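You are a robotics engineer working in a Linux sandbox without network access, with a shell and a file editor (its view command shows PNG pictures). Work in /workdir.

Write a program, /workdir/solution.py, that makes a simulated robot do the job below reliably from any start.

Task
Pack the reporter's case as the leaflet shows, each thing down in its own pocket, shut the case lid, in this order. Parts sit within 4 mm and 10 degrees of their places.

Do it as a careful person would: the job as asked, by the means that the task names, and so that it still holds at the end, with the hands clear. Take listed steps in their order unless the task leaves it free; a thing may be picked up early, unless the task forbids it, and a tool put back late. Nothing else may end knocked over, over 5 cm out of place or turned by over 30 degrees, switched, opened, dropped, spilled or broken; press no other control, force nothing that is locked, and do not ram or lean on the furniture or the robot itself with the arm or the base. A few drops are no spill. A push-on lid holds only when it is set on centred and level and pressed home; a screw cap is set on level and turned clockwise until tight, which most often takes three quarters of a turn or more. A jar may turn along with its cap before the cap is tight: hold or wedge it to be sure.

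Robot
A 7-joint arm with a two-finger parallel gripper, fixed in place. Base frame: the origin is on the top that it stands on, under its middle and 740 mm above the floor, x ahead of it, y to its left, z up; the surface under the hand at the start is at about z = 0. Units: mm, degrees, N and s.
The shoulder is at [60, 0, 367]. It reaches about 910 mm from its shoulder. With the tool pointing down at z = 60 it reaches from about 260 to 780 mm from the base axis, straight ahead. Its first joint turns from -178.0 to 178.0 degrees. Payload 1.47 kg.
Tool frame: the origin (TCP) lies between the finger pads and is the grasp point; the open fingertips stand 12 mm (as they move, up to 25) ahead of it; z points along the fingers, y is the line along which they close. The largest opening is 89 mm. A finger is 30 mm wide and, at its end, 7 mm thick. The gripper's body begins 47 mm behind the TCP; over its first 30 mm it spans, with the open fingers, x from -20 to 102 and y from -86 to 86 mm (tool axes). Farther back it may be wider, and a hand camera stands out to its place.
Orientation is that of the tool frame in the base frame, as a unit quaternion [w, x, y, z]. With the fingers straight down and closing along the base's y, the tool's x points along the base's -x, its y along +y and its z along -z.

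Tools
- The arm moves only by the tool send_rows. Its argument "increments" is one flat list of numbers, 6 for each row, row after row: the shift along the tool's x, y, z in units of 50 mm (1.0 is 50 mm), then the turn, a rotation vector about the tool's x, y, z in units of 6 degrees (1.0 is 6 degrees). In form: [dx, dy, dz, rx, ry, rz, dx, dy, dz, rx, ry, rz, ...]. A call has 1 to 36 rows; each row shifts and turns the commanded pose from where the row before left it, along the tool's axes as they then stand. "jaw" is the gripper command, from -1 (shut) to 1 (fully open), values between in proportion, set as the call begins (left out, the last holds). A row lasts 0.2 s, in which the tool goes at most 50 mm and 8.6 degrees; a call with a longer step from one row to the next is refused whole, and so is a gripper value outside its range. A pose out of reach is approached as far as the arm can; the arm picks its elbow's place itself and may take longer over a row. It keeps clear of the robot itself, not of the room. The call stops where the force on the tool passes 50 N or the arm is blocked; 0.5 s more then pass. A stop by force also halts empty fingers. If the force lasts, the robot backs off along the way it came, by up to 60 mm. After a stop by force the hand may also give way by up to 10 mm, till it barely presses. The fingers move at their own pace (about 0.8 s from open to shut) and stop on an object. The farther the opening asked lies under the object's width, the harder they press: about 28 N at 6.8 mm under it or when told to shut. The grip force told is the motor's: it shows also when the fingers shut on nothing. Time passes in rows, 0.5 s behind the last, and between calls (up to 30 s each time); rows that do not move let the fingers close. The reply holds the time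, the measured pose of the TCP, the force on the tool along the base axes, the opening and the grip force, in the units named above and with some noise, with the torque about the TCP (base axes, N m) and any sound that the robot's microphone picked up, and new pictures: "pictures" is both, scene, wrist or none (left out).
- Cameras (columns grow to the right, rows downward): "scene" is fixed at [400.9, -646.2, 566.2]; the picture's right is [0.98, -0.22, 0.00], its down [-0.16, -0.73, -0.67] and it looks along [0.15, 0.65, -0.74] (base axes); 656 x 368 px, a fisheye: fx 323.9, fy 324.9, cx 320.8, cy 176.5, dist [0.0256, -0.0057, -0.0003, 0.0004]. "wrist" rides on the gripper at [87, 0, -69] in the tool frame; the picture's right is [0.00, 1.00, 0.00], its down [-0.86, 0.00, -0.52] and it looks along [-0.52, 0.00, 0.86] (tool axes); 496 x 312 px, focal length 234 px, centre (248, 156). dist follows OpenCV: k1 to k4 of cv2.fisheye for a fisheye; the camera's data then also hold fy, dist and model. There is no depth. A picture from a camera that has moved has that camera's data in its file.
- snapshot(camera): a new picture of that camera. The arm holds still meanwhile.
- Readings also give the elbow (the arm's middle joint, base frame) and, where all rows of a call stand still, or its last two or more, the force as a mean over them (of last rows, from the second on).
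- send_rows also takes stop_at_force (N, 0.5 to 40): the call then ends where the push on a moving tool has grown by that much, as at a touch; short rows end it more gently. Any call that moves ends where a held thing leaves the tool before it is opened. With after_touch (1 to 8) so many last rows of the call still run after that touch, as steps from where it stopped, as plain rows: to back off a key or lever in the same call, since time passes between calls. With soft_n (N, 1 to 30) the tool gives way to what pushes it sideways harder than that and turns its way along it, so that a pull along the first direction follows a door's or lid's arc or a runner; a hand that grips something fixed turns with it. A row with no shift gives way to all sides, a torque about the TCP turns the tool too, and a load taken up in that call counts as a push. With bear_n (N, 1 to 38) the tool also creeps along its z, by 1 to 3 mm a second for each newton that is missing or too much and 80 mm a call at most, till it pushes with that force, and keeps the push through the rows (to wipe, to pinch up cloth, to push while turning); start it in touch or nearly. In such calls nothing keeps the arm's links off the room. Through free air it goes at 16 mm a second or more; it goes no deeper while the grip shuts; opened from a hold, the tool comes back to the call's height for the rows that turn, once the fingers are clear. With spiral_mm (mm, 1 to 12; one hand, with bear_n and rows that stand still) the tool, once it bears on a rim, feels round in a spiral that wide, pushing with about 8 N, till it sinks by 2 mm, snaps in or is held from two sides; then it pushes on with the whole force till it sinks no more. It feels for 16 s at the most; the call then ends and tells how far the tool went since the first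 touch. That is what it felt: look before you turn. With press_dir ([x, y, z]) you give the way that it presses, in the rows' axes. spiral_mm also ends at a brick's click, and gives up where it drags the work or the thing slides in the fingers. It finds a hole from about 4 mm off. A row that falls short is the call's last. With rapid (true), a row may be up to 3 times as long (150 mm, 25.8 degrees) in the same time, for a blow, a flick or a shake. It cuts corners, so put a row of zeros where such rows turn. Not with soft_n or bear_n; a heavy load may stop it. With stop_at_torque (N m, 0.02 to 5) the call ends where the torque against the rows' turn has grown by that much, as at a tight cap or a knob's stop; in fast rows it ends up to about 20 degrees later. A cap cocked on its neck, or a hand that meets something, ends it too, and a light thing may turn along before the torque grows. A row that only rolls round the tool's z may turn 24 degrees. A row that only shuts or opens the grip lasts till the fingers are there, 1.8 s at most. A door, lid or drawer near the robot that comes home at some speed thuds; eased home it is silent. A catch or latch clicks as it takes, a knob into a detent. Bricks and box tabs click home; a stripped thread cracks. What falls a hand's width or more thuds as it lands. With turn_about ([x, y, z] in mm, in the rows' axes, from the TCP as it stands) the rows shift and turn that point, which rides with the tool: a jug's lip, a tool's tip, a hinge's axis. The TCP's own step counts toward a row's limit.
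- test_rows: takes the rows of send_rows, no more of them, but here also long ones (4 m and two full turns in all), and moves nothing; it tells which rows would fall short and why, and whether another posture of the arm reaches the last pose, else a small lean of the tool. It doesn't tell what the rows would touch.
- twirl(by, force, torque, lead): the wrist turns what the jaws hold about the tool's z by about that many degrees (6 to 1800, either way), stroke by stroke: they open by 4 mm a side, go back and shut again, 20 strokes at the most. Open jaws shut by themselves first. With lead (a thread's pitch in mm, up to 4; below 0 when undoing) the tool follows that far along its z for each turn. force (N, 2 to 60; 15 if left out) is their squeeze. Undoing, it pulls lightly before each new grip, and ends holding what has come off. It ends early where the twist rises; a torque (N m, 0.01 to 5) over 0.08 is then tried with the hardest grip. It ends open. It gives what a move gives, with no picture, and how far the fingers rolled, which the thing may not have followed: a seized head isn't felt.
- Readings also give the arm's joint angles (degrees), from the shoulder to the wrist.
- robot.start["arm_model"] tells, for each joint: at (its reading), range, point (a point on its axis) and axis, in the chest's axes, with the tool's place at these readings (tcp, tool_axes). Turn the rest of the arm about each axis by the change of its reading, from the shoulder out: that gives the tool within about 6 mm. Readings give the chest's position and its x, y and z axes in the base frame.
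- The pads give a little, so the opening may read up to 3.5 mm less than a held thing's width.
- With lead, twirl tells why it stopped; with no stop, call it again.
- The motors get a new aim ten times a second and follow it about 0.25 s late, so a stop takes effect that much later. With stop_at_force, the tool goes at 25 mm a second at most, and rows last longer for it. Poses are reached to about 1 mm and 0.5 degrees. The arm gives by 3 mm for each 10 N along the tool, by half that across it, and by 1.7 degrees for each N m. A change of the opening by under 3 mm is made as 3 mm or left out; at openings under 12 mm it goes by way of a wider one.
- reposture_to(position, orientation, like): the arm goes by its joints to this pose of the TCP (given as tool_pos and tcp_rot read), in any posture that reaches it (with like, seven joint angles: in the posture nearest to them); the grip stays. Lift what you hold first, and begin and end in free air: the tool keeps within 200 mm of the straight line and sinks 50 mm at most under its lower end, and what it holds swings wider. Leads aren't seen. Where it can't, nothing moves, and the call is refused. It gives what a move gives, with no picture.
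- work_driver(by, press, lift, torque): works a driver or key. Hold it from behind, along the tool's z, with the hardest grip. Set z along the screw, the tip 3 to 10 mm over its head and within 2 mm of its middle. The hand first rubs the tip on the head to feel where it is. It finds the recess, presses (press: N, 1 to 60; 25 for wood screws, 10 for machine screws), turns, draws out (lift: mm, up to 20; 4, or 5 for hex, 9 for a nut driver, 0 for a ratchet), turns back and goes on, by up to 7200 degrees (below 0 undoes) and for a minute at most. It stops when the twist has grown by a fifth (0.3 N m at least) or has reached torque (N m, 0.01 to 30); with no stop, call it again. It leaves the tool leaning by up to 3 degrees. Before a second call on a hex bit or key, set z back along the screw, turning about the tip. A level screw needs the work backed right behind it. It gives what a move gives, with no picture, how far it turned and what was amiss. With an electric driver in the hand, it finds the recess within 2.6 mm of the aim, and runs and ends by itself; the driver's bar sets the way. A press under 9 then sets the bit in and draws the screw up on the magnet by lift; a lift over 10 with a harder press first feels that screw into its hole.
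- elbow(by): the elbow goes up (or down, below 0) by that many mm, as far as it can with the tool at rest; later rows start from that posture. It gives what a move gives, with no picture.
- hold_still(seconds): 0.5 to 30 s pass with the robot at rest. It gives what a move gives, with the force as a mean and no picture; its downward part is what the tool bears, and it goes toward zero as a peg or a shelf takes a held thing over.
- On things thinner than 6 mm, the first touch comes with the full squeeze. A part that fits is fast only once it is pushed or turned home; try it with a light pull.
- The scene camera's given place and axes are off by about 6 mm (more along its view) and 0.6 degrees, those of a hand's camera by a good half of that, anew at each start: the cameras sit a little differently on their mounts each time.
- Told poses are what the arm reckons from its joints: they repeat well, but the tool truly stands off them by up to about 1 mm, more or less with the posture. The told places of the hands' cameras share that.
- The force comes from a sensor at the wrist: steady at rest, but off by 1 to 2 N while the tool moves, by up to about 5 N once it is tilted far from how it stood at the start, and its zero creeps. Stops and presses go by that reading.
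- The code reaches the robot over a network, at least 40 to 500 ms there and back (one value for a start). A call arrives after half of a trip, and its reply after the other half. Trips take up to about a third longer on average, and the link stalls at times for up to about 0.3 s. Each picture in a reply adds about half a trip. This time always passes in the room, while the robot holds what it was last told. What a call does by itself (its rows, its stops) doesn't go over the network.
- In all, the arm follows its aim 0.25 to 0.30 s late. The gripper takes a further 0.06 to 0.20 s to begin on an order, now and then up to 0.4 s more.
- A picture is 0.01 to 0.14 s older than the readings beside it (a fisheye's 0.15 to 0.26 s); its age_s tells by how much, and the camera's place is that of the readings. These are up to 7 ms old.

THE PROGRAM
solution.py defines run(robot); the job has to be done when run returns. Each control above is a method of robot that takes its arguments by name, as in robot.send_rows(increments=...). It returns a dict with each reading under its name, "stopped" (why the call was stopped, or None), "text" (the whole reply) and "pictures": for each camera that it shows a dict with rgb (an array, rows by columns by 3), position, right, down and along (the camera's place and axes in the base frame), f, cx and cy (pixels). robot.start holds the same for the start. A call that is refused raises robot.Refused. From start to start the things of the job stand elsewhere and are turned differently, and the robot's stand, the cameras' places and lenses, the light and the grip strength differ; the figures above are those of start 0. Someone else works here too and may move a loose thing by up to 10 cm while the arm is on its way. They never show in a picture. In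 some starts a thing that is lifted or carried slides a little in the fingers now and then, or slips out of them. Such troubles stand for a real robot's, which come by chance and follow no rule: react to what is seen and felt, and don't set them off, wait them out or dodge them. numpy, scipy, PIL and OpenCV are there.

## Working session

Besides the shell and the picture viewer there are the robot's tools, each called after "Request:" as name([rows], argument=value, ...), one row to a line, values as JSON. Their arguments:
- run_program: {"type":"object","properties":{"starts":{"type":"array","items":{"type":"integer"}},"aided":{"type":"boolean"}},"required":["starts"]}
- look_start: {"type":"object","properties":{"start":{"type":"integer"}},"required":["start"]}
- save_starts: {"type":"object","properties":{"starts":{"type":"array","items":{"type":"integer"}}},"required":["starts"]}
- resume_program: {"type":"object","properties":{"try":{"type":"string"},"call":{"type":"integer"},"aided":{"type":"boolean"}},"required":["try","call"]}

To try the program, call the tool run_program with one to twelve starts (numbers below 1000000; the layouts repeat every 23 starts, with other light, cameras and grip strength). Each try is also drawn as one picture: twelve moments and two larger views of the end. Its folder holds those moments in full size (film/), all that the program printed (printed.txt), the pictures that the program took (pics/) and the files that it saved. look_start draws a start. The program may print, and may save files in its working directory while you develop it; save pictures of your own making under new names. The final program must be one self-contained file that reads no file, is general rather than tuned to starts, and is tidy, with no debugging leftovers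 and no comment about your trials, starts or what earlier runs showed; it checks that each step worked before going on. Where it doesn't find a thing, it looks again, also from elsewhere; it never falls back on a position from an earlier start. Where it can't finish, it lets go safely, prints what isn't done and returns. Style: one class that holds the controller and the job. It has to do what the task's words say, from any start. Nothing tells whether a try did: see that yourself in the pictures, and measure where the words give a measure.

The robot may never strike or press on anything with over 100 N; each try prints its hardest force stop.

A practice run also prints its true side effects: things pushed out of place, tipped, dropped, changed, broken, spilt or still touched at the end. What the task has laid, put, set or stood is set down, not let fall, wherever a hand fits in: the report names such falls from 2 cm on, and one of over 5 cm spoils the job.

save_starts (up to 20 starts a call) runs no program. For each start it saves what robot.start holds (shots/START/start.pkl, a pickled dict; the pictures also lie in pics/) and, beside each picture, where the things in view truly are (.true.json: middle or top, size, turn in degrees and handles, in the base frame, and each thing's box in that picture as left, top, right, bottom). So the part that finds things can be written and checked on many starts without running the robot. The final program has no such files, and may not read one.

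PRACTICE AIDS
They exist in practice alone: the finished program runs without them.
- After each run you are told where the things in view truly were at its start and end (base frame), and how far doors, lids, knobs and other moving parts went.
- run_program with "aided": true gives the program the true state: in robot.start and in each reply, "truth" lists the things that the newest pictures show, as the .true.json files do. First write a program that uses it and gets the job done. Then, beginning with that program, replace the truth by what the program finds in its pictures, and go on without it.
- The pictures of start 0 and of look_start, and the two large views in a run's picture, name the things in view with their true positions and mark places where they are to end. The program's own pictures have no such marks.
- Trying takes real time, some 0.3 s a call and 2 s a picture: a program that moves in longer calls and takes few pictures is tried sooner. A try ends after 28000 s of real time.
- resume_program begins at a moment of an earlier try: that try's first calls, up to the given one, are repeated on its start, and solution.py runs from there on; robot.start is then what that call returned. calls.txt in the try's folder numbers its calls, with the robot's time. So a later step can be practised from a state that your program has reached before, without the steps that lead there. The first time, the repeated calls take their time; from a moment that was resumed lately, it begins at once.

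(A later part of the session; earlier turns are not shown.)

```bash
cd /workdir && cat src/10_geom.py src/20_arm.py
```

```text
    # ------------------------------------------------------------------ geometry

    @staticmethod
    def shift(x, y, z):
        pose = np.eye(4)
        pose[:3, 3] = x, y, z
        return pose

    @staticmethod
    def turn(x=0.0, y=0.0, z=0.0):
        """The pose that turns by this rotation vector."""
        pose = np.eye(4)
        pose[:3, :3] = cv2.Rodrigues(np.radians([x, y, z]))[0]
        return pose

    @staticmethod
    def carry(pose, points):
        """Points taken from a frame (or a stack of frames) into its parent frame."""
        points = np.asarray(points, float)
        origin = pose[..., :3, 3] if points.ndim == 1 else pose[..., None, :3, 3]
        return points @ np.swapaxes(pose[..., :3, :3], -1, -2) + origin

    @staticmethod
    def angle(a, b):
        return np.degrees(np.arccos(np.clip(np.dot(a, b) / norm(a) / norm(b), -1, 1)))

    @staticmethod
    def turn_between(a, b):
        """The rotation vector from pose a to pose b, in the axes of a."""
        return Rotation.from_matrix(a[:3, :3].T @ b[:3, :3]).as_rotvec(degrees=True)

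    def nudged(self, pose, change):
        """The pose shifted along, and turned on the spot about, the base axes."""
        moved = self.turn(*change[3:]) @ pose
        moved[:3, 3] = pose[:3, 3] + change[:3]
        return moved

    def solid(self, pose, size, shape="box"):
        return Record(pose=pose, inward=inv(pose), half=np.array(size, float) / 2, round=shape == "round")

    def body(self, kind, pose):
        shape, size = SHAPES[kind]
        return self.solid(pose, size, shape)

    def distance(self, solid, points):
        """How far each point lies outside a solid (below 0: inside)."""
        local = np.abs(self.carry(solid.inward, points))
        z = local[..., 2] - solid.half[2]
        if solid.round:
            x = np.hypot(local[..., 0], local[..., 1]) - solid.half[0]
            y = np.minimum(x, 0)
        else:
            x, y = local[..., 0] - solid.half[0], local[..., 1] - solid.half[1]
        outside = np.sqrt(np.maximum(x, 0) ** 2 + np.maximum(y, 0) ** 2 + np.maximum(z, 0) ** 2)
        return outside + np.minimum(np.maximum(np.maximum(x, y), z), 0)

    def hidden(self, eye, points, solids, margin=1.0):
        """Which points have a solid between them and the eye."""
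        covered = np.zeros(len(points), bool)
        for solid in solids:
            start = self.carry(solid.inward, eye)
            way = self.carry(solid.inward, points) - start + 1e-9
            half = solid.half + margin
            ends = np.array([(-half - start) / way, (half - start) / way])
            enter, leave = ends.min(0).max(1), ends.max(0).min(1)
            if solid.round:
                square = (way[:, :2] ** 2).sum(1)
                nearest = -way[:, :2] @ start[:2] / square
                chord = np.sqrt(np.maximum(nearest ** 2 - (start[:2] @ start[:2] - half[0] ** 2) / square, 0))
                enter, leave = np.maximum(enter, nearest - chord), np.minimum(leave, nearest + chord)
            covered |= (enter < leave) & (leave > 0) & (enter < 1 - (2 + 3 * margin) / norm(way, axis=1))
        return covered

    def lid_pose(self, angle):
        return self.case @ self.shift(*HINGE) @ self.turn(y=-angle)

    def lid_solids(self):
        return [self.solid(self.lid_pose(self.lid_angle) @ self.shift(*at), size) for at, size in LID_PARTS]

    def racks(self):
        return [self.solid(self.board @ self.shift(*at), size) for at, size in RACKS]

    def case_solid(self):
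        return self.solid(self.case @ self.shift(*CASE_MIDDLE), CASE_SIZE)

    def foam(self, pocket=None):
        """The case as fingertips meet it: beside the microphone's pocket it has a notch for them."""
        if pocket is None or pocket.kind != "microphone":
            return [self.case_solid()]
        return [self.solid(self.case @ self.shift(pocket.x + x, pocket.y + y, 0), size) for x, y, size in NOTCH]

    def fixtures(self):
        """The lid, the leaflet, the shirt on the table, the robot's stand and mast, and the racks."""
        leaflet = self.board @ self.shift(-269, -339, 0) @ self.turn(z=-10) @ self.turn(y=-30)
        solids = [self.solid(leaflet @ self.shift(-10, 0, 150), (30, 430, 310)),
                  self.solid(self.board @ self.shift(-205, 600, 30), (210, 240, 60)),
                  self.solid(self.board @ self.shift(-205, 610, 70), (170, 170, 140), "round"),
                  self.solid(self.shift(-3, 45, 51), (286, 346, 102)),
                  self.solid(self.shift(-102, 174, 450), (60, 60, 700), "round"),
                  self.solid(self.shift(*self.shoulder[:2], 250), (140, 140, 320), "round")]
        solids += [self.solid(self.board @ self.shift(*at), size) for at, size in CRADLE]
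        return solids + self.racks() + self.lid_solids()

    def ground(self):
        return [self.solid(self.shift(0, 0, -500), (4000, 4000, 1000)),
                self.solid(self.board, BOARD_SIZE + (2 * BOARD_TOP,))]

    def obstacles(self, but=None):
        others = [thing for thing in self.things if thing is not but and thing is not self.held]
        return self.fixtures() + [self.body(thing.kind, thing.pose) for thing in others]

    def scenery(self, but=None):
        return self.obstacles(but) + self.foam()

    # ------------------------------------------------------------------ the arm's shape and reach

    def links(self, joints):
        """The tool's pose and the places of the elbow and the wrist at these joint angles."""
        elbow = (self.shift(*self.shoulder) @ self.turn(z=joints[0]) @ self.turn(y=joints[1])
                 @ self.turn(z=joints[2]) @ self.shift(UPPER_ARM[0], 0, UPPER_ARM[1]))
        wrist = elbow @ self.turn(y=joints[3]) @ self.shift(FOREARM[0], 0, FOREARM[1])
        tool = (wrist @ self.turn(z=joints[4]) @ self.turn(y=joints[5])
                @ self.shift(-WRIST_OFFSET, 0, HAND_LENGTH) @ self.turn(z=joints[6] + 180))
        return tool, elbow[:3, 3], wrist[:3, 3]

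    def postures(self, tools):
        """For a stack of tool poses: the joint angles with the elbow up, and whether they are usable."""
        axis = tools[:, :3, 2]
        flange = tools[:, :3, 3] - HAND_LENGTH * axis - self.shoulder
        upper, fore = norm(UPPER_ARM), norm(FOREARM)
        outward = np.cross(axis, np.cross(UP, flange))
        outward /= norm(outward, axis=1, keepdims=True) + 1e-9
        sideways = np.cross(axis, outward)

        def fold(swing):
            offset = np.cos(swing)[:, None] * outward + np.sin(swing)[:, None] * sideways
            wrist = flange - WRIST_OFFSET * offset
            span = norm(wrist, axis=1)
            bend = np.arccos(np.clip((span ** 2 - upper ** 2 - fore ** 2) / (2 * upper * fore), -1, 1))
            first = np.arctan2(wrist[:, 1], wrist[:, 0])
            lean = np.arccos(wrist[:, 2] / span) - np.arctan2(fore * np.sin(bend), upper + fore * np.cos(bend))
            slope = lean + bend - np.arctan2(*FOREARM)
            radial = np.c_[np.cos(first), np.sin(first), 0 * first]
            along = np.sin(slope)[:, None] * radial + np.cos(slope)[:, None] * UP
            elbow = upper * (np.sin(lean)[:, None] * radial + np.cos(lean)[:, None] * UP)
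            pivot = np.cross(offset, axis)
            return Record(offset=offset, wrist=wrist, span=span, first=first, lean=lean, slope=slope,
                          along=along, across=np.cross(UP, radial), elbow=elbow, pivot=pivot,
                          skew=(along * pivot).sum(1))

        def about(line, a, b):
            return np.arctan2((np.cross(a, b) * line).sum(1), (a * b).sum(1))

        swing = np.zeros(len(tools))
        for _ in range(8):
            skew = fold(swing).skew
            swing -= np.clip(skew * 1e-3 / (fold(swing + 1e-3).skew - skew + 1e-12), -0.4, 0.4)
        arm = fold(swing)
        second = arm.lean - np.arctan2(*UPPER_ARM)
        joints = np.degrees(np.c_[arm.first, second, 0 * second, arm.slope - second,
                                  about(arm.along, arm.across, arm.pivot), about(arm.pivot, arm.along, axis),
                                  about(axis, arm.offset, tools[:, :3, 0])])
        usable = ((np.abs(arm.skew) < 1e-3) & (arm.span < upper + fore - 6) & (np.abs(joints[:, 4]) < 100)
                  & (joints[:, 1] > -40) & (joints > self.joint_range[:, 0] + 6).all(1)
                  & (joints < self.joint_range[:, 1] - 6).all(1))
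        return Record(joints=joints, usable=usable, span=arm.span,
                      elbow=arm.elbow + self.shoulder, wrist=arm.wrist + self.shoulder)

    @staticmethod
    def tip(opening):
        """How far the fingertips stand ahead of the TCP: they swing on links 55 mm long."""
        return np.sqrt(55.0 ** 2 - (opening / 2 - 9) ** 2) - 29.9

    def finger_balls(self, opening):
        """Balls (x, y, z, radius) that outline the fingers and their links in the tool frame."""
        y, z = opening / 2, self.tip(opening)
        balls = [(x, y + out, z - back, 1) for x in (-14, -7, 0, 7, 14) for out, back in ((1, 1), (6, 1))]
        balls += [(x, y + 3.5, z - back, 3.5) for x in (-11.5, 11.5) for back in (8, 16, 24, 32)]
        balls += [(x, y + 12, z - back, 2) for x in (-7, 0, 7) for back in (9.5, 18, 27)]
        balls += [(x, y + out, z - back, 8) for x in (-9, 9) for out, back in ((10, 38), (18, 50), (27, 61))]
        balls += [(0, y + 29, z - 76, 12), (0, (y + 64) / 2, (z - 167) / 2, 14)]
        balls = np.array(balls, float)
        return np.vstack([balls, balls * (1, -1, 1, 1)])

    def hand_balls(self, opening):
        balls = [(0, y, -67, 20) for y in (-32, -11, 11, 32)] + [(0, y, -95, 32) for y in (-22, 0, 22)]
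        balls += [(0, y, -125, 39) for y in (-10, 10)] + [(0, 0, z, 50) for z in (-165, -205, -245, -270)]
        balls += [(87, 0, -72, 22), (72, 0, -95, 12), (55, 0, -115, 12)]
        return np.vstack([self.finger_balls(opening), balls])

    def part_balls(self, kind, pose):
        """Points on the edges of a part, as balls without radius."""
        shape, size = SHAPES[kind]
        half = np.array(size) / 2
        levels = np.linspace(-1, 1, 2 + size[2] // 15)
        if shape == "round":
            points = [(np.cos(a), np.sin(a), z) for a in np.arange(8) * np.pi / 4 for z in levels]
        else:
            points = list(product(np.linspace(-1, 1, 2 + size[0] // 15), (-1, 0, 1), (-1, 1)))
        return np.c_[self.carry(pose, points * half), np.zeros(len(points))]

    def room(self, centres, radii, solids, enough=30.0):
        """For each of several sets of balls, its least distance from the solids, up to enough."""
        least = np.full(len(centres), enough)
        low, high = (centres - radii[:, None]).min(1), (centres + radii[:, None]).max(1)
        for solid in solids:
            middle, extent = solid.pose[:3, 3], np.abs(solid.pose[:3, :3]) @ solid.half
            gap = np.maximum(low - middle - extent, middle - extent - high).max(1)
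            near = (gap < least) & (least > -10)
            if near.any():
                least[near] = np.minimum(least[near], (self.distance(solid, centres[near]) - radii).min(1))
        return least

    def hand_room(self, tools, balls, solids, enough=30.0):
        return self.room(self.carry(tools, balls[:, :3]), balls[:, 3], solids, enough)

    def arm_room(self, elbows, wrists, solids):
        share = np.linspace(0, 1, 7)[None, :, None]
        return self.room(wrists[:, None] * (1 - share) + elbows[:, None] * share, np.full(7, 62.0), solids)
```

```bash
cd /workdir && cat src/30_move.py src/40_see.py
```

```text
    # ------------------------------------------------------------------ moving

    def note(self, reply):
        """Keeps the readings of a reply."""
        w, x, y, z = reply["tcp_rot"]
        self.tool = self.shift(*reply["tool_pos"])
        self.tool[:3, :3] = Rotation.from_quat([x, y, z, w]).as_matrix()
        self.joints = np.array(reply["joint angles"], float)
        self.opening = reply["grip_width"]
        self.force = np.array(reply["contact_force"], float)
        return reply

    def follow(self, poses, **options):
        """Sends one row for each pose. The rows count from the last commanded pose, self.aim."""
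        reply = None
        for first in range(0, len(poses), 36):
            rows = []
            for pose in poses[first:first + 36]:
                rows += list((inv(self.aim) @ pose)[:3, 3] / 50) + list(self.turn_between(self.aim, pose) / 6)
                self.aim = pose
            reply = self.note(self.robot.send_rows(increments=[float(value) for value in rows], **options))
            if reply["stopped"] or norm(self.aim[:3, 3] - self.tool[:3, 3]) > 15:
                self.aim = self.tool.copy()
                break
        return reply

    def line(self, start, goal, step):
        """Poses along the straight way from start to goal, one for each row."""
        way, turn = goal[:3, 3] - start[:3, 3], self.turn_between(start, goal)
        count = int(np.ceil(max(norm(way) / step, norm(turn) / 6, 1)))
        shares = np.arange(1, count + 1) / count
        return [self.shift(*way * share) @ start @ self.turn(*turn * share) for share in shares]

    def glide(self, goal, step=20.0, **options):
        return self.follow(self.line(self.aim, goal, step), **options)

    def pause(self, rows=1, **options):
        return self.follow([self.aim] * rows, **options)

    def set_jaws(self, opening):
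        return self.pause(jaw=float(np.clip(2 * opening / FULL_OPENING - 1, -1, 1)))

    def settle(self, goal, within=0.25):
        """Takes out what the arm stands off a goal that it has been sent to."""
        for _ in range(3):
            off, turn = goal[:3, 3] - self.tool[:3, 3], self.turn_between(self.tool, goal)
            if norm(off) < within and norm(turn) < 0.4:
                break
            self.glide(self.shift(*off) @ self.aim @ self.turn(*turn))

    def load_balls(self):
        """The hand with what it holds."""
        balls = self.hand_balls(self.opening)
        return np.vstack([balls, self.part_balls(self.held.kind, self.held.grip)]) if self.held else balls

    def swing_room(self, start, end, balls, solids):
        """How close the arm comes to things while its joints go evenly from start to end."""
        reach = norm(self.links(start)[0][:3, 3] - self.links(end)[0][:3, 3])
        count = 3 + int(max(reach / 12, np.abs(end - start).max() / 6))
        tools, elbows, wrists = map(np.array, zip(*map(self.links, np.linspace(start, end, count))))
        return np.minimum(self.hand_room(tools, balls, solids), self.arm_room(elbows, wrists, solids))

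    def route(self, goal):
        """Stations (pose, joints) of the shortest way to the goal that keeps clear of everything."""
        balls, solids = self.load_balls(), self.scenery() + self.ground()

        def raised(pose, height, ahead):
            back = max(0.0, ahead - self.carry(inv(self.case), pose[:3, 3])[0])
            return self.shift(*(UP * max(0.0, height - pose[2, 3]) + back * self.case[:3, 0])) @ pose

        ways = [[goal]]
        for height, ahead in product((130, 180, 250, 330), (-999, 40)):
            leave, arrive = raised(self.tool, height, ahead), raised(goal, height, ahead)
            ways += [[leave, goal], [arrive, goal], [leave, arrive, goal]]
        best, best_room = None, -np.inf
        for way in ways:
            arm = self.postures(np.array(way))
            if not arm.usable.all():
                continue
            joints = [self.joints, *arm.joints]
            room = np.concatenate([self.swing_room(a, b, balls, solids) for a, b in zip(joints, joints[1:])])
            order = np.arange(len(room))
            wanted = np.minimum(20, np.minimum(room[0] - 2 + 2 * order, room[-1] - 2 + 2 * order[::-1]))
            if (room - wanted).min() > best_room:
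                best, best_room = list(zip(way, arm.joints)), (room - wanted).min()
            if best_room >= 0:
                break
        return best if best_room > -12 else None

    def travel(self, goal):
        """Goes through free air to a pose, with the elbow up. Tells whether it got there."""
        stations = self.route(goal)
        return stations is not None and all(self.swing(pose, joints) for pose, joints in stations)

    def swing(self, pose, joints):
        x, y, z, w = Rotation.from_matrix(pose[:3, :3]).as_quat().tolist()
        try:
            reply = self.note(self.robot.reposture_to(position=pose[:3, 3].tolist(), orientation=[w, x, y, z],
                                                      like=joints.tolist()))
        except self.robot.Refused as e:
            print('REFUSED', e)  # DEV
            return False
        arrived = not reply["stopped"] and norm(self.tool[:3, 3] - pose[:3, 3]) < 5
        self.aim = pose.copy() if arrived else self.tool.copy()
        return arrived

    # ------------------------------------------------------------------ pictures

    def make_view(self, picture):
        """A hand-camera picture, scaled so that its usual grey is 1 in each colour, with its camera."""
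        told = self.shift(*picture["position"])
        axes = np.array([picture["right"], picture["down"], picture["along"]], float).T
        told[:3, :3] = Rotation.from_matrix(axes).as_matrix()
        image = cv2.GaussianBlur(picture["rgb"].astype(np.float32), (0, 0), 0.7) + 4
        pixels = image[::4, ::4].reshape(-1, 3)
        tint = pixels / pixels.mean(1, keepdims=True)
        spread = np.ptp(tint, axis=1)
        grey = spread <= max(0.35, np.percentile(spread, 20))
        image /= np.median(tint[grey], axis=0) * np.median(pixels[grey])
        grain = np.median(np.abs(np.diff(image[::4], axis=1)))
        return Record(image=image, told=told, focal=picture["f"], tool=self.tool.copy(), opening=self.opening,
                      centre=np.array([picture["cx"] - 0.5, picture["cy"] - 0.5]),
                      faint=0.02 + 2 * grain, edges=None, tones={})

    def look(self):
        return self.make_view(self.pause(pictures="wrist")["pictures"]["wrist"])

    def eye(self, view):
        return (view.told @ self.mount)[:3, 3]

    def project(self, view, points, mount=None):
        local = self.carry(inv(view.told @ (self.mount if mount is None else mount)), points)
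        return local[..., :2] / np.maximum(local[..., 2:], 1) * view.focal + view.centre

    @staticmethod
    def sample(image, pixels, smooth=cv2.INTER_LINEAR):
        """The image's values at a list or a grid of pixel places."""
        places = np.asarray(pixels, np.float32)
        values = cv2.remap(image, places if places.ndim == 3 else places[None], None, smooth,
                           borderMode=cv2.BORDER_REPLICATE)
        return values if places.ndim == 3 else values[0]

    def finger_solids(self, view):
        y, z = view.opening / 2, self.tip(view.opening)
        parts = [(y + 3.5, z - 20, (31, 7, 40)), (y + 9, z - 28, (18, 10, 40)), (y + 18, z - 66, (36, 44, 64))]
        return [self.solid(view.tool @ self.shift(0, side * out, ahead), size)
                for side in (-1, 1) for out, ahead, size in parts]

    def in_sight(self, view, points, solids):
        pixels = self.project(view, points)
        inside = ((pixels > 4) & (pixels < np.array(view.image.shape[1::-1]) - 5)).all(1)
        return inside & ~self.hidden(self.eye(view), points, solids + self.finger_solids(view))

    def viewpoints(self, points, height):
        """Free tool poses, with their joint angles, that look at these points from about this height."""
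        middle, poses = points.mean(0), []
        targets = [middle] + [(middle + points[pick(points[:, axis])]) / 2 for axis in (0, 1)
                              for pick in (np.argmin, np.argmax)]
        for x, y in product(np.linspace(-0.8, 0.8, 5), repeat=2):
            eye = middle + height * self.board[:3, :3] @ (x, y, 1)
            for target, roll in product(targets, np.radians(np.arange(0, 360, 30))):
                along = (target - eye) / norm(target - eye)
                right = np.cross([np.cos(roll), np.sin(roll), 0], along)
                camera = self.shift(*eye)
                camera[:3, :3] = np.c_[right, np.cross(along, right), along * norm(right)] / norm(right)
                poses.append(camera @ inv(self.lens))
        poses = np.array(poses)
        arm = self.postures(poses)
        good = np.flatnonzero(arm.usable & (arm.joints[:, 5] > 15) & (arm.joints[:, 1] > -20) & (poses[:, 2, 2] < -0.6))
        solids = self.fixtures() + [self.solid(np.eye(4), (4000, 4000, 130))]
        good = good[np.minimum(self.hand_room(poses[good], self.load_balls(), solids),
                               self.arm_room(arm.elbow[good], arm.wrist[good], solids)) > 25]
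        return poses[good], arm.joints[good]

    def survey(self, area, count, height=290):
        """Pictures of an area of the board frame, each from where it best adds to those before."""
        x, y = np.meshgrid(np.linspace(*area[:2], 8), np.linspace(*area[2:], 8))
        points = self.carry(self.board, np.c_[x.ravel(), y.ravel(), np.full(x.size, 25.0)])
        poses, joints = self.viewpoints(points, height)
        cameras, first = poses @ self.lens, self.first_view
        local = self.carry(inv(cameras), points)
        across, down = np.moveaxis(local[..., :2] / np.maximum(local[..., 2:], 1) * first.focal / first.centre, -1, 0)
        seen = (np.abs(across) < 0.93) & (np.abs(down) < 0.9) & ((down < 0.15) | (np.abs(across) > 0.35 * down + 0.08))
        for eye in np.unique(cameras[:, :3, 3].round(), axis=0):
            seen[norm(cameras[:, :3, 3] - eye, axis=1) < 2] &= ~self.hidden(eye, points, self.lid_solids(), 10)
        rays = points - cameras[:, None, :3, 3]
        squares = (rays ** 2).sum(2)[..., None, None]
        gains = (np.eye(3) - rays[..., None] * rays[..., None, :] / squares) * height ** 2 / squares
        gains *= seen[..., None, None]
        known, views, shunned = 0.05 * np.eye(3), [], np.zeros(len(poses))
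        for _ in range(2 * count if len(poses) else 0):
            doubt = np.log(np.trace(inv(known + gains), axis1=2, axis2=3).mean(1))
            best = np.argmin(doubt + shunned + np.abs(joints - self.joints).max(1) / 1500)
            if self.travel(poses[best]):
                views.append(self.look())
                known = known + gains[best]
            shunned += np.abs(joints - joints[best])[:, :4].max(1) < 8
            if len(views) == count:
                break
        return views

    def find_edges(self, view, pixels, normals, reach, sense):
        """Along each normal: how far off the clearest near edge lies, and its strength.

        The sense is 1 for an edge from dark to light, -1 for the other way and 0 for any edge.
        """
        steps = np.arange(-reach - 1, reach + 1.1, 0.5)
        places, along = pixels[:, None] + normals[:, None] * steps[:, None], normals[:, None, ::-1] * (1, -1)
        profile = sum(self.sample(view.image, places + side * along, cv2.INTER_CUBIC) for side in (-1, 0, 1)) / 3
        change = profile[:, 2:] - profile[:, :-2]
        sense = np.reshape(sense, (-1, 1))
        slope = np.where(sense, sense * change.mean(2), np.sqrt((change ** 2).mean(2)))
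        before, middle, after = slope[:, :-2], slope[:, 1:-1], slope[:, 2:]
        steps = steps[2:-2]
        peaks = (middle >= before) & (middle > after) & (middle > 0)
        merit = np.sqrt(np.clip(middle, 0, 0.25)) * peaks * np.exp(-0.7 * (steps / reach) ** 2)
        best = np.arange(len(pixels)), merit.argmax(1)
        curve = np.minimum(before[best] + after[best] - 2 * middle[best], -1e-6)
        offsets = steps[best[1]] + np.clip(0.25 * (before[best] - after[best]) / curve, -0.25, 0.25)
        return offsets, middle[best] * peaks[best]

    @staticmethod
    def descend(misses, count, scale, stiffness):
        """One robust Gauss-Newton step for count parameters that start at zero."""
        now = misses(np.zeros(count))
        slopes = np.array([(misses(step) - now) / 0.01 for step in 0.01 * np.eye(count)]).T
        change = np.zeros(count)
        for _ in range(4):
            weighted = slopes.T / (1 + ((now + slopes @ change) / scale) ** 2)
            change = -np.linalg.solve(weighted @ slopes + stiffness * np.eye(count), weighted @ now)
        return change
```

```bash
cd /workdir && cat src/50_case.py src/70_plan.py
```

```text
    # ------------------------------------------------------------------ finding the case

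    def pocket_rims(self):
        """Points on the rims of the empty pockets and their outward normals, in the case frame."""
        points, normals = [], []
        for pocket in self.pockets:
            if pocket.thing:
                continue
            shape, size = SHAPES[pocket.kind]
            if shape == "round" and pocket.kind != "microphone":
                around = np.arange(20) * np.pi / 10
                outward = np.c_[np.cos(around), np.sin(around)]
                rim = outward * (size[0] / 2 + 1)
            else:
                half = np.array(size[1:] if shape == "round" else size[:2]) / 2 + 1
                outward = np.repeat([(1, 0), (-1, 0), (0, 1), (0, -1)], 6, axis=0)
                rim = (outward + outward[:, ::-1] * np.tile((-0.8, -0.55, -0.3, 0.3, 0.55, 0.8), 4)[:, None]) * half
            points.append(np.c_[rim + (pocket.x, pocket.y), np.full(len(rim), FOAM_TOP)])
            normals.append(np.c_[outward, np.zeros(len(rim))])
        return (np.vstack(points), np.vstack(normals)) if points else (np.zeros((0, 3)),) * 2

    @staticmethod
    def orange(image):
        red, green, blue = np.moveaxis(image, -1, 0)
        return (red > 1.25 * green) & (green > 1.2 * blue) & (red > 0.6)

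    def spot_case(self, view):
        """The case's rough pose: where the pattern of dark pockets in an orange rim matches best."""
        pitch = 3.0
        ahead = np.arange(-450, 450, pitch)
        ray = view.told[:3, 2]
        middle = self.eye(view) - 0.6 * ray * self.eye(view)[2] / ray[2]
        grid = np.stack(np.meshgrid(middle[0] + ahead, middle[1] + ahead, FOAM_TOP), -1)[:, :, 0]
        pixels = self.project(view, grid)
        seen = ((pixels > 0) & (pixels < view.image.shape[1::-1])).all(2)
        plan = self.sample(view.image, pixels)
        light = np.log(plan.mean(2))
        dark = np.clip(ndimage.grey_closing(light, 11) - light, 0, 0.5) * seen
        orange = (self.orange(plan) & seen).astype(np.float32)
        cells = (np.arange(129) - 64) * pitch
        points = np.stack(np.meshgrid(cells, cells, 0.0), -1)[:, :, 0]
        inside = self.distance(self.solid(self.shift(*CASE_MIDDLE[:2], 0), CASE_SIZE[:2] + (999,)), points)
        holes = sum(self.distance(self.body(p.kind, self.shift(p.x, p.y, 0)), points) < 1
                    for p in self.pockets if p.kind in ("cell", "adaptor") or "wallet" in p.kind)
        patch = ndimage.binary_dilation(holes, iterations=3)
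        holes = ((holes - holes[patch].mean()) * patch / holes.sum()).astype(np.float32)
        rim, foam = np.abs(inside + 2) < 3, inside < -10
        frame = (rim / rim.sum() - 2 * foam / foam.sum()).astype(np.float32)
        best = (-np.inf, None)
        for yaw in range(0, 360, 3):
            spin = cv2.getRotationMatrix2D((64, 64), -yaw, 1)
            match = sum(weight * cv2.filter2D(image, -1, cv2.warpAffine(pattern, spin, (129, 129)),
                                              borderType=cv2.BORDER_CONSTANT)
                        for weight, image, pattern in ((5, dark, holes), (1, orange, frame)))
            at = np.unravel_index(match.argmax(), match.shape)
            if match[at] > best[0]:
                best = match[at], self.shift(*grid[at][:2], 0) @ self.turn(z=yaw)
        return best[1]

    def corrected(self, case, mount, change):
        """The case's pose changed by three numbers, and the camera's mount by any six more."""
        if len(change) > 3:
            mount = mount @ self.shift(*change[3:6]) @ self.turn(*change[6:])
        return self.nudged(case, (*change[:2], 0, 0, 0, change[2])), mount

    def fit_case(self, case, views, reaches, solids=(), calibrate=False):
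        """Fits the case's pose, and if asked the camera's mount, to the pocket rims in the views.

        Returns both, the share of the rim points in sight that lie on an edge, and their number.
        """
        points, normals = self.pocket_rims()
        mount, share, count = self.mount, 0.0, 0

        def misses(change):
            pose, turned = self.corrected(case, mount, change)
            return np.concatenate([(self.project(view, self.carry(pose, rim), turned) * across).sum(1) - edge
                                   for view, rim, across, edge in found])

        for reach in reaches:
            found, total = [], 0
            for view in views:
                seen = self.in_sight(view, self.carry(case, points), list(solids))
                if not seen.any():
                    continue
                pixels = self.project(view, self.carry(case, points[seen]), mount)
                along = self.project(view, self.carry(case, (points + 0.1 * np.cross(UP, normals))[seen]), mount)
                across = (along - pixels)[:, ::-1] * (-1, 1) / norm(along - pixels, axis=1, keepdims=True)
                offsets, strength = self.find_edges(view, pixels, across, reach, 1)
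                clear = strength > 0.025
                found.append((view, points[seen][clear], across[clear], ((pixels * across).sum(1) + offsets)[clear]))
                total += seen.sum()
            if total < 12:
                return case, mount, 0.0, 0
            change = self.descend(misses, 9 if calibrate else 3, 0.2 * reach, 0.05)
            count = int((np.abs(misses(change)) < 0.8).sum())
            share = count / total
            case, mount = self.corrected(case, mount, change)
        return case, mount, share, count

    def calibrate(self, views):
        """Finds the camera's true mount and the case's pose, which only together explain all views."""
        points, sightings = self.pocket_rims()[0], []
        for view in views:
            case, mount, share, _ = self.fit_case(self.spot_case(view), [view], (7, 6, 5, 4, 3, 2), calibrate=True)
            if share > 0.6:
                seen = points[self.in_sight(view, self.carry(case, points), [])]
                sightings.append((view, seen, self.project(view, self.carry(case, seen), mount)))
        if len(sightings) < 3:
            return False

        def misses(change):
            case, mount = self.corrected(self.case, self.mount, change)
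            return np.concatenate([(self.project(view, self.carry(case, seen), mount) - pixels).ravel()
                                   for view, seen, pixels in sightings])

        for scale in (20, 2):
            self.case, self.mount = self.corrected(self.case, self.mount, self.descend(misses, 9, scale, 0.05))
        self.case, self.mount, share, _ = self.fit_case(self.case, views, (3, 2, 2), calibrate=True)
        self.board = self.case.copy()
        self.say('case', self.case[:2, 3], self.turn_between(np.eye(4), self.case)[2], 'mount', self.mount[:3, 3], self.turn_between(np.eye(4), self.mount), share, len(sightings))  # DEV
        return share > 0.6

    def find_case(self):
        """Finds the case, looking round from high up if need be, and calibrates the camera on it."""
        self.set_jaws(0)
        view = self.first_view
        for bearing in (0, 45, -45, 90, -90, 135, -135):
            case, _, share, count = self.fit_case(self.spot_case(view), [view], (4, 3, 2, 2))
            if share > 0.4 and count > 100:
                self.case = self.board = case
                views = [view]
                for x, y, z, yaw in ((35, 70, 150, 75), (40, 0, 230, 0), (35, -70, 150, -75)):
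                    if self.travel(case @ self.shift(x, y, z) @ self.turn(z=yaw) @ self.turn(x=180)):
                        views.append(self.look())
                if self.calibrate(views):
                    return True
                self.glide(self.shift(0, 0, 400 - self.aim[2, 3]) @ self.aim)
            pose = (self.shift(*self.shoulder[:2], 400) @ self.turn(z=bearing) @ self.shift(480, 0, 0)
                    @ self.turn(x=180) @ self.turn(y=20))
            self.swing(pose, self.postures(pose[None]).joints[0])
            view = self.look()
        return False

    # ------------------------------------------------------------------ planning grasps

    @lru_cache(maxsize=None)
    def holds(self, kind):
        """The ways to hold a part: the tool's poses in the part's frame, the widths, and costs for a weak hold.

        A long box can also be held askew, by its edges, which is good enough to fetch it from far away.
        """
        shape, size = SHAPES[kind]
        tools, widths, costs = [], [], []
        for yaw in [0] if size[0] == size[1] else [0, 180] if size[0] > 60 else [0, 90]:
            length, width = size[1::-1] if yaw == 90 else size[:2]
            x, z = np.meshgrid(np.arange(1 - length / 2, length / 2, 2.0) if shape == "box" else [0.0],
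                               np.arange(1 - size[2] / 2, size[2] / 2 - 0.5))
            face = np.c_[x.ravel(), np.zeros(x.size), z.ravel()]
            if shape == "round":
                face = face[np.interp(face[:, 2], *self.profile(kind).T) > width / 2 - 0.6]
            for pitch in np.arange(-180, 180, 7.5):
                turn = self.turn(y=pitch) @ self.turn(x=180)
                across, _, ahead = (face @ turn[:3, :3]).T
                for aside, depth in product(np.arange(-40, 41, 4), np.arange(-24, 16, 1.5)):
                    touch = self.ramp(np.abs(across - aside), 15, 10) * self.ramp(np.abs(depth - 15 - ahead), 15, 11)
                    extent = touch.sum() if shape == "round" else np.sqrt(2 * touch.sum())
                    if extent > 6:
                        lever = abs(touch @ face[:, np.argmax(size)]) / touch.sum() * (max(size) > 60)
                        costs.append(120 / extent + 0.15 * lever + 0.25 * abs(touch @ across / touch.sum() - aside))
                        tools.append(self.turn(z=yaw) @ turn @ self.shift(aside, 0, depth - self.tip(width - 1.5)))
                        widths.append(width)
        tools, widths, costs = np.array(tools), np.array(widths), np.array(costs)
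        found = [(tools, widths, costs)]
        for roll in (-28, -21, -14, -7, 7, 14, 21, 28) if size[0] > 60 else ():
            width = 2 * self.half_height(kind, self.turn(x=90 - abs(roll)))
            found.append((self.turn(x=roll) @ tools, 0 * widths + width, costs + 15 + abs(roll)))
        return [np.concatenate(column) for column in zip(*found)]

    def twins(self, kind, pose):
        """The poses in which the part fills the same space and looks the same."""
        shape, size = SHAPES[kind]
        if shape == "round":
            towards = pose[2, :2] if abs(pose[2, 2]) < 0.99 else self.case[:3, 0] @ pose[:3, :2]
            pose = pose @ self.turn(z=np.degrees(np.arctan2(towards[1], towards[0])))
        step = 10 if shape == "round" else 90 if size[0] == size[1] else 180 if size[0] < 60 else 360
        return np.array([pose @ self.turn(z=yaw) for yaw in range(0, 360, step)])

    def seat(self, pocket):
        """The pose of a part in its pocket: grille, dots and red button point along the case's y."""
        size = SHAPES[pocket.kind][1]
        turn = self.turn(x=-90) if size[2] > 100 else self.turn(z=90) if size[0] > 60 else np.eye(4)
        return self.case @ self.shift(pocket.x, pocket.y, pocket.floor + self.half_height(pocket.kind, turn)) @ turn

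    @staticmethod
    def lean_cost(cosine, steepest):
        lean = np.degrees(np.arccos(np.clip(cosine, -1, 1))) / steepest
        return np.where(lean < 1, 20 * lean ** 2 + 5 * lean, np.inf)

    def access(self, thing, poses, holds, opening, floors, steepest):
        """For each hold, the least cost of having the hand on the part at one of these poses, and which."""
        tools = (poses[None] @ holds[:, None]).reshape(-1, 4, 4)
        costs = self.lean_cost(-tools[:, 2, 2], steepest)
        obstacles = self.obstacles(but=thing)
        balls = self.hand_balls(opening)
        balls[balls[:, 3] > 7, 3] += 2

        def charge(cost_of):
            live = np.flatnonzero(np.isfinite(costs))
            if len(live):
                costs[live] += cost_of(tools[live])

        def tightness(room, least):
            return np.where(room > least, 25 / np.maximum(room, 0.1) - 25 / 8, np.inf)

        def reach(some):
            arm = self.postures(some)
            free = arm.usable & (self.arm_room(arm.elbow, arm.wrist, obstacles) > 8)
            return np.where(free, 6 * self.ramp(arm.span, 610, 645) + 6 * self.ramp(arm.joints[:, 3], 150, 175)
                            + 6 * self.ramp(arm.joints[:, 5], 25, 0), np.inf)

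        def way_in(some):
            ways = [some @ self.shift(0, 0, -back) for back in (0, 20, APPROACH)] + [self.shift(0, 0, 45) @ some]
            return tightness(np.min([self.hand_room(way, balls, obstacles, 8.0) for way in ways], axis=0), 0.7)

        charge(lambda some: np.where(self.hand_room(some, self.finger_balls(opening - 6), floors) > 1.2, 0, np.inf))
        charge(lambda some: np.where(self.hand_room(some, balls, obstacles + floors, 1.0) > 0.7, 0, np.inf))
        charge(reach)
        charge(lambda some: 0.1 * reach(some @ self.shift(0, 0, -APPROACH)) + 0.1 * reach(self.shift(0, 0, 80) @ some))
        charge(way_in)
        costs = costs.reshape(len(holds), len(poses))
        return costs.min(1), costs.argmin(1)

    def plan(self, thing, targets, pocket=None):
        """The best hold for taking a thing to one of the target poses, or None."""
        holds, widths, costs = self.holds(thing.kind)
        sources, floors = self.twins(thing.kind, thing.pose), self.ground()
        steepest = 46 if pocket else 62
        bounds = costs.copy()
        for poses, limit in ((sources, 62), (targets, steepest)):
            bounds += self.lean_cost((-poses[:, 2, :3] @ holds[:, :3, 2].T).max(0), limit)
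        best = Record(cost=np.inf)
        for width in np.intersect1d(widths, SHAPES[thing.kind][1] if pocket else widths):
            order = [i for i in np.argsort(bounds) if widths[i] == width and bounds[i] < np.inf]
            size = 6000 // max(len(sources), len(targets))
            for batch in (np.array(order[first:first + size]) for first in range(0, len(order), size)):
                if bounds[batch[0]] > best.cost - 1:
                    break
                put, where = self.access(thing, targets, holds[batch], width + RELEASE, floors + self.foam(pocket), steepest)
                batch, where, put = (values[put < np.inf] for values in (batch, where, put))
                for margin, penalty in ((10, 0), (5, 5)) if len(batch) else ():
                    take, which = self.access(thing, sources, holds[batch], width + margin,
                                              floors + self.foam(thing.pocket), 62)
                    total = costs[batch] + put + take + penalty
                    i = total.argmin()
                    if total[i] < best.cost:
                        best = Record(cost=total[i], hold=holds[batch[i]], width=width, opening=width + margin,
                                      source=sources[which[i]], target=targets[where[i]], pocket=pocket)
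        return best if best.cost < np.inf else None

    def plan_to_pocket(self, thing, pocket):
        seat = self.seat(pocket)
        upright = thing.kind == "microphone" or thing.pose[2, 2] > 0.7
        return self.plan(thing, self.twins(thing.kind, seat), pocket) if upright else None

    def plan_to_board(self, thing, away=0.0):
        """A plan to set a thing down, upright if it can be, where the board is free and in easy reach."""
        x, y = np.meshgrid(np.arange(-20, 131, 15.0), [side * y for side in (-1, 1) for y in range(190, 371, 15)])
        spots = self.carry(self.board, np.c_[x.ravel(), y.ravel(), np.full(x.size, BOARD_TOP)])
        obstacles = self.obstacles(but=thing) + self.foam()
        room = np.min([self.distance(solid, spots + 10 * UP) for solid in obstacles], axis=0)
        way, reach = (norm((spots - point)[:, :2], axis=1) for point in (thing.pose[:3, 3], self.shoulder))
        merit = (np.minimum(room, 45 + max(SHAPES[thing.kind][1]) / 3) - 0.03 * way - 100 * (way < away)
                 - 0.3 * np.maximum(np.abs(reach - 510) - 130, 0))
        rests = [turn for turn, _ in self.rests(thing.kind)]
        for turn in rests:
            left = merit.copy()
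            for _ in range(3):
                spot = spots[left.argmax()] + UP * self.half_height(thing.kind, turn)
                left[norm((spots - spot)[:, :2], axis=1) < 60] = -np.inf
                targets = np.array([self.shift(*spot) @ self.turn(z=yaw) @ turn for yaw in range(0, 360, 15)])
                balls = self.part_balls(thing.kind, np.eye(4))
                on_board = np.abs(self.carry(inv(self.board) @ targets, 0.7 * balls[:, :3])[..., :2]) < np.divide(BOARD_SIZE, 2)
                targets = targets[(self.hand_room(targets, balls, obstacles) > 14) & on_board.all((1, 2))]
                plan = self.plan(thing, targets) if len(targets) else None
                if plan:
                    return plan
        return None
```

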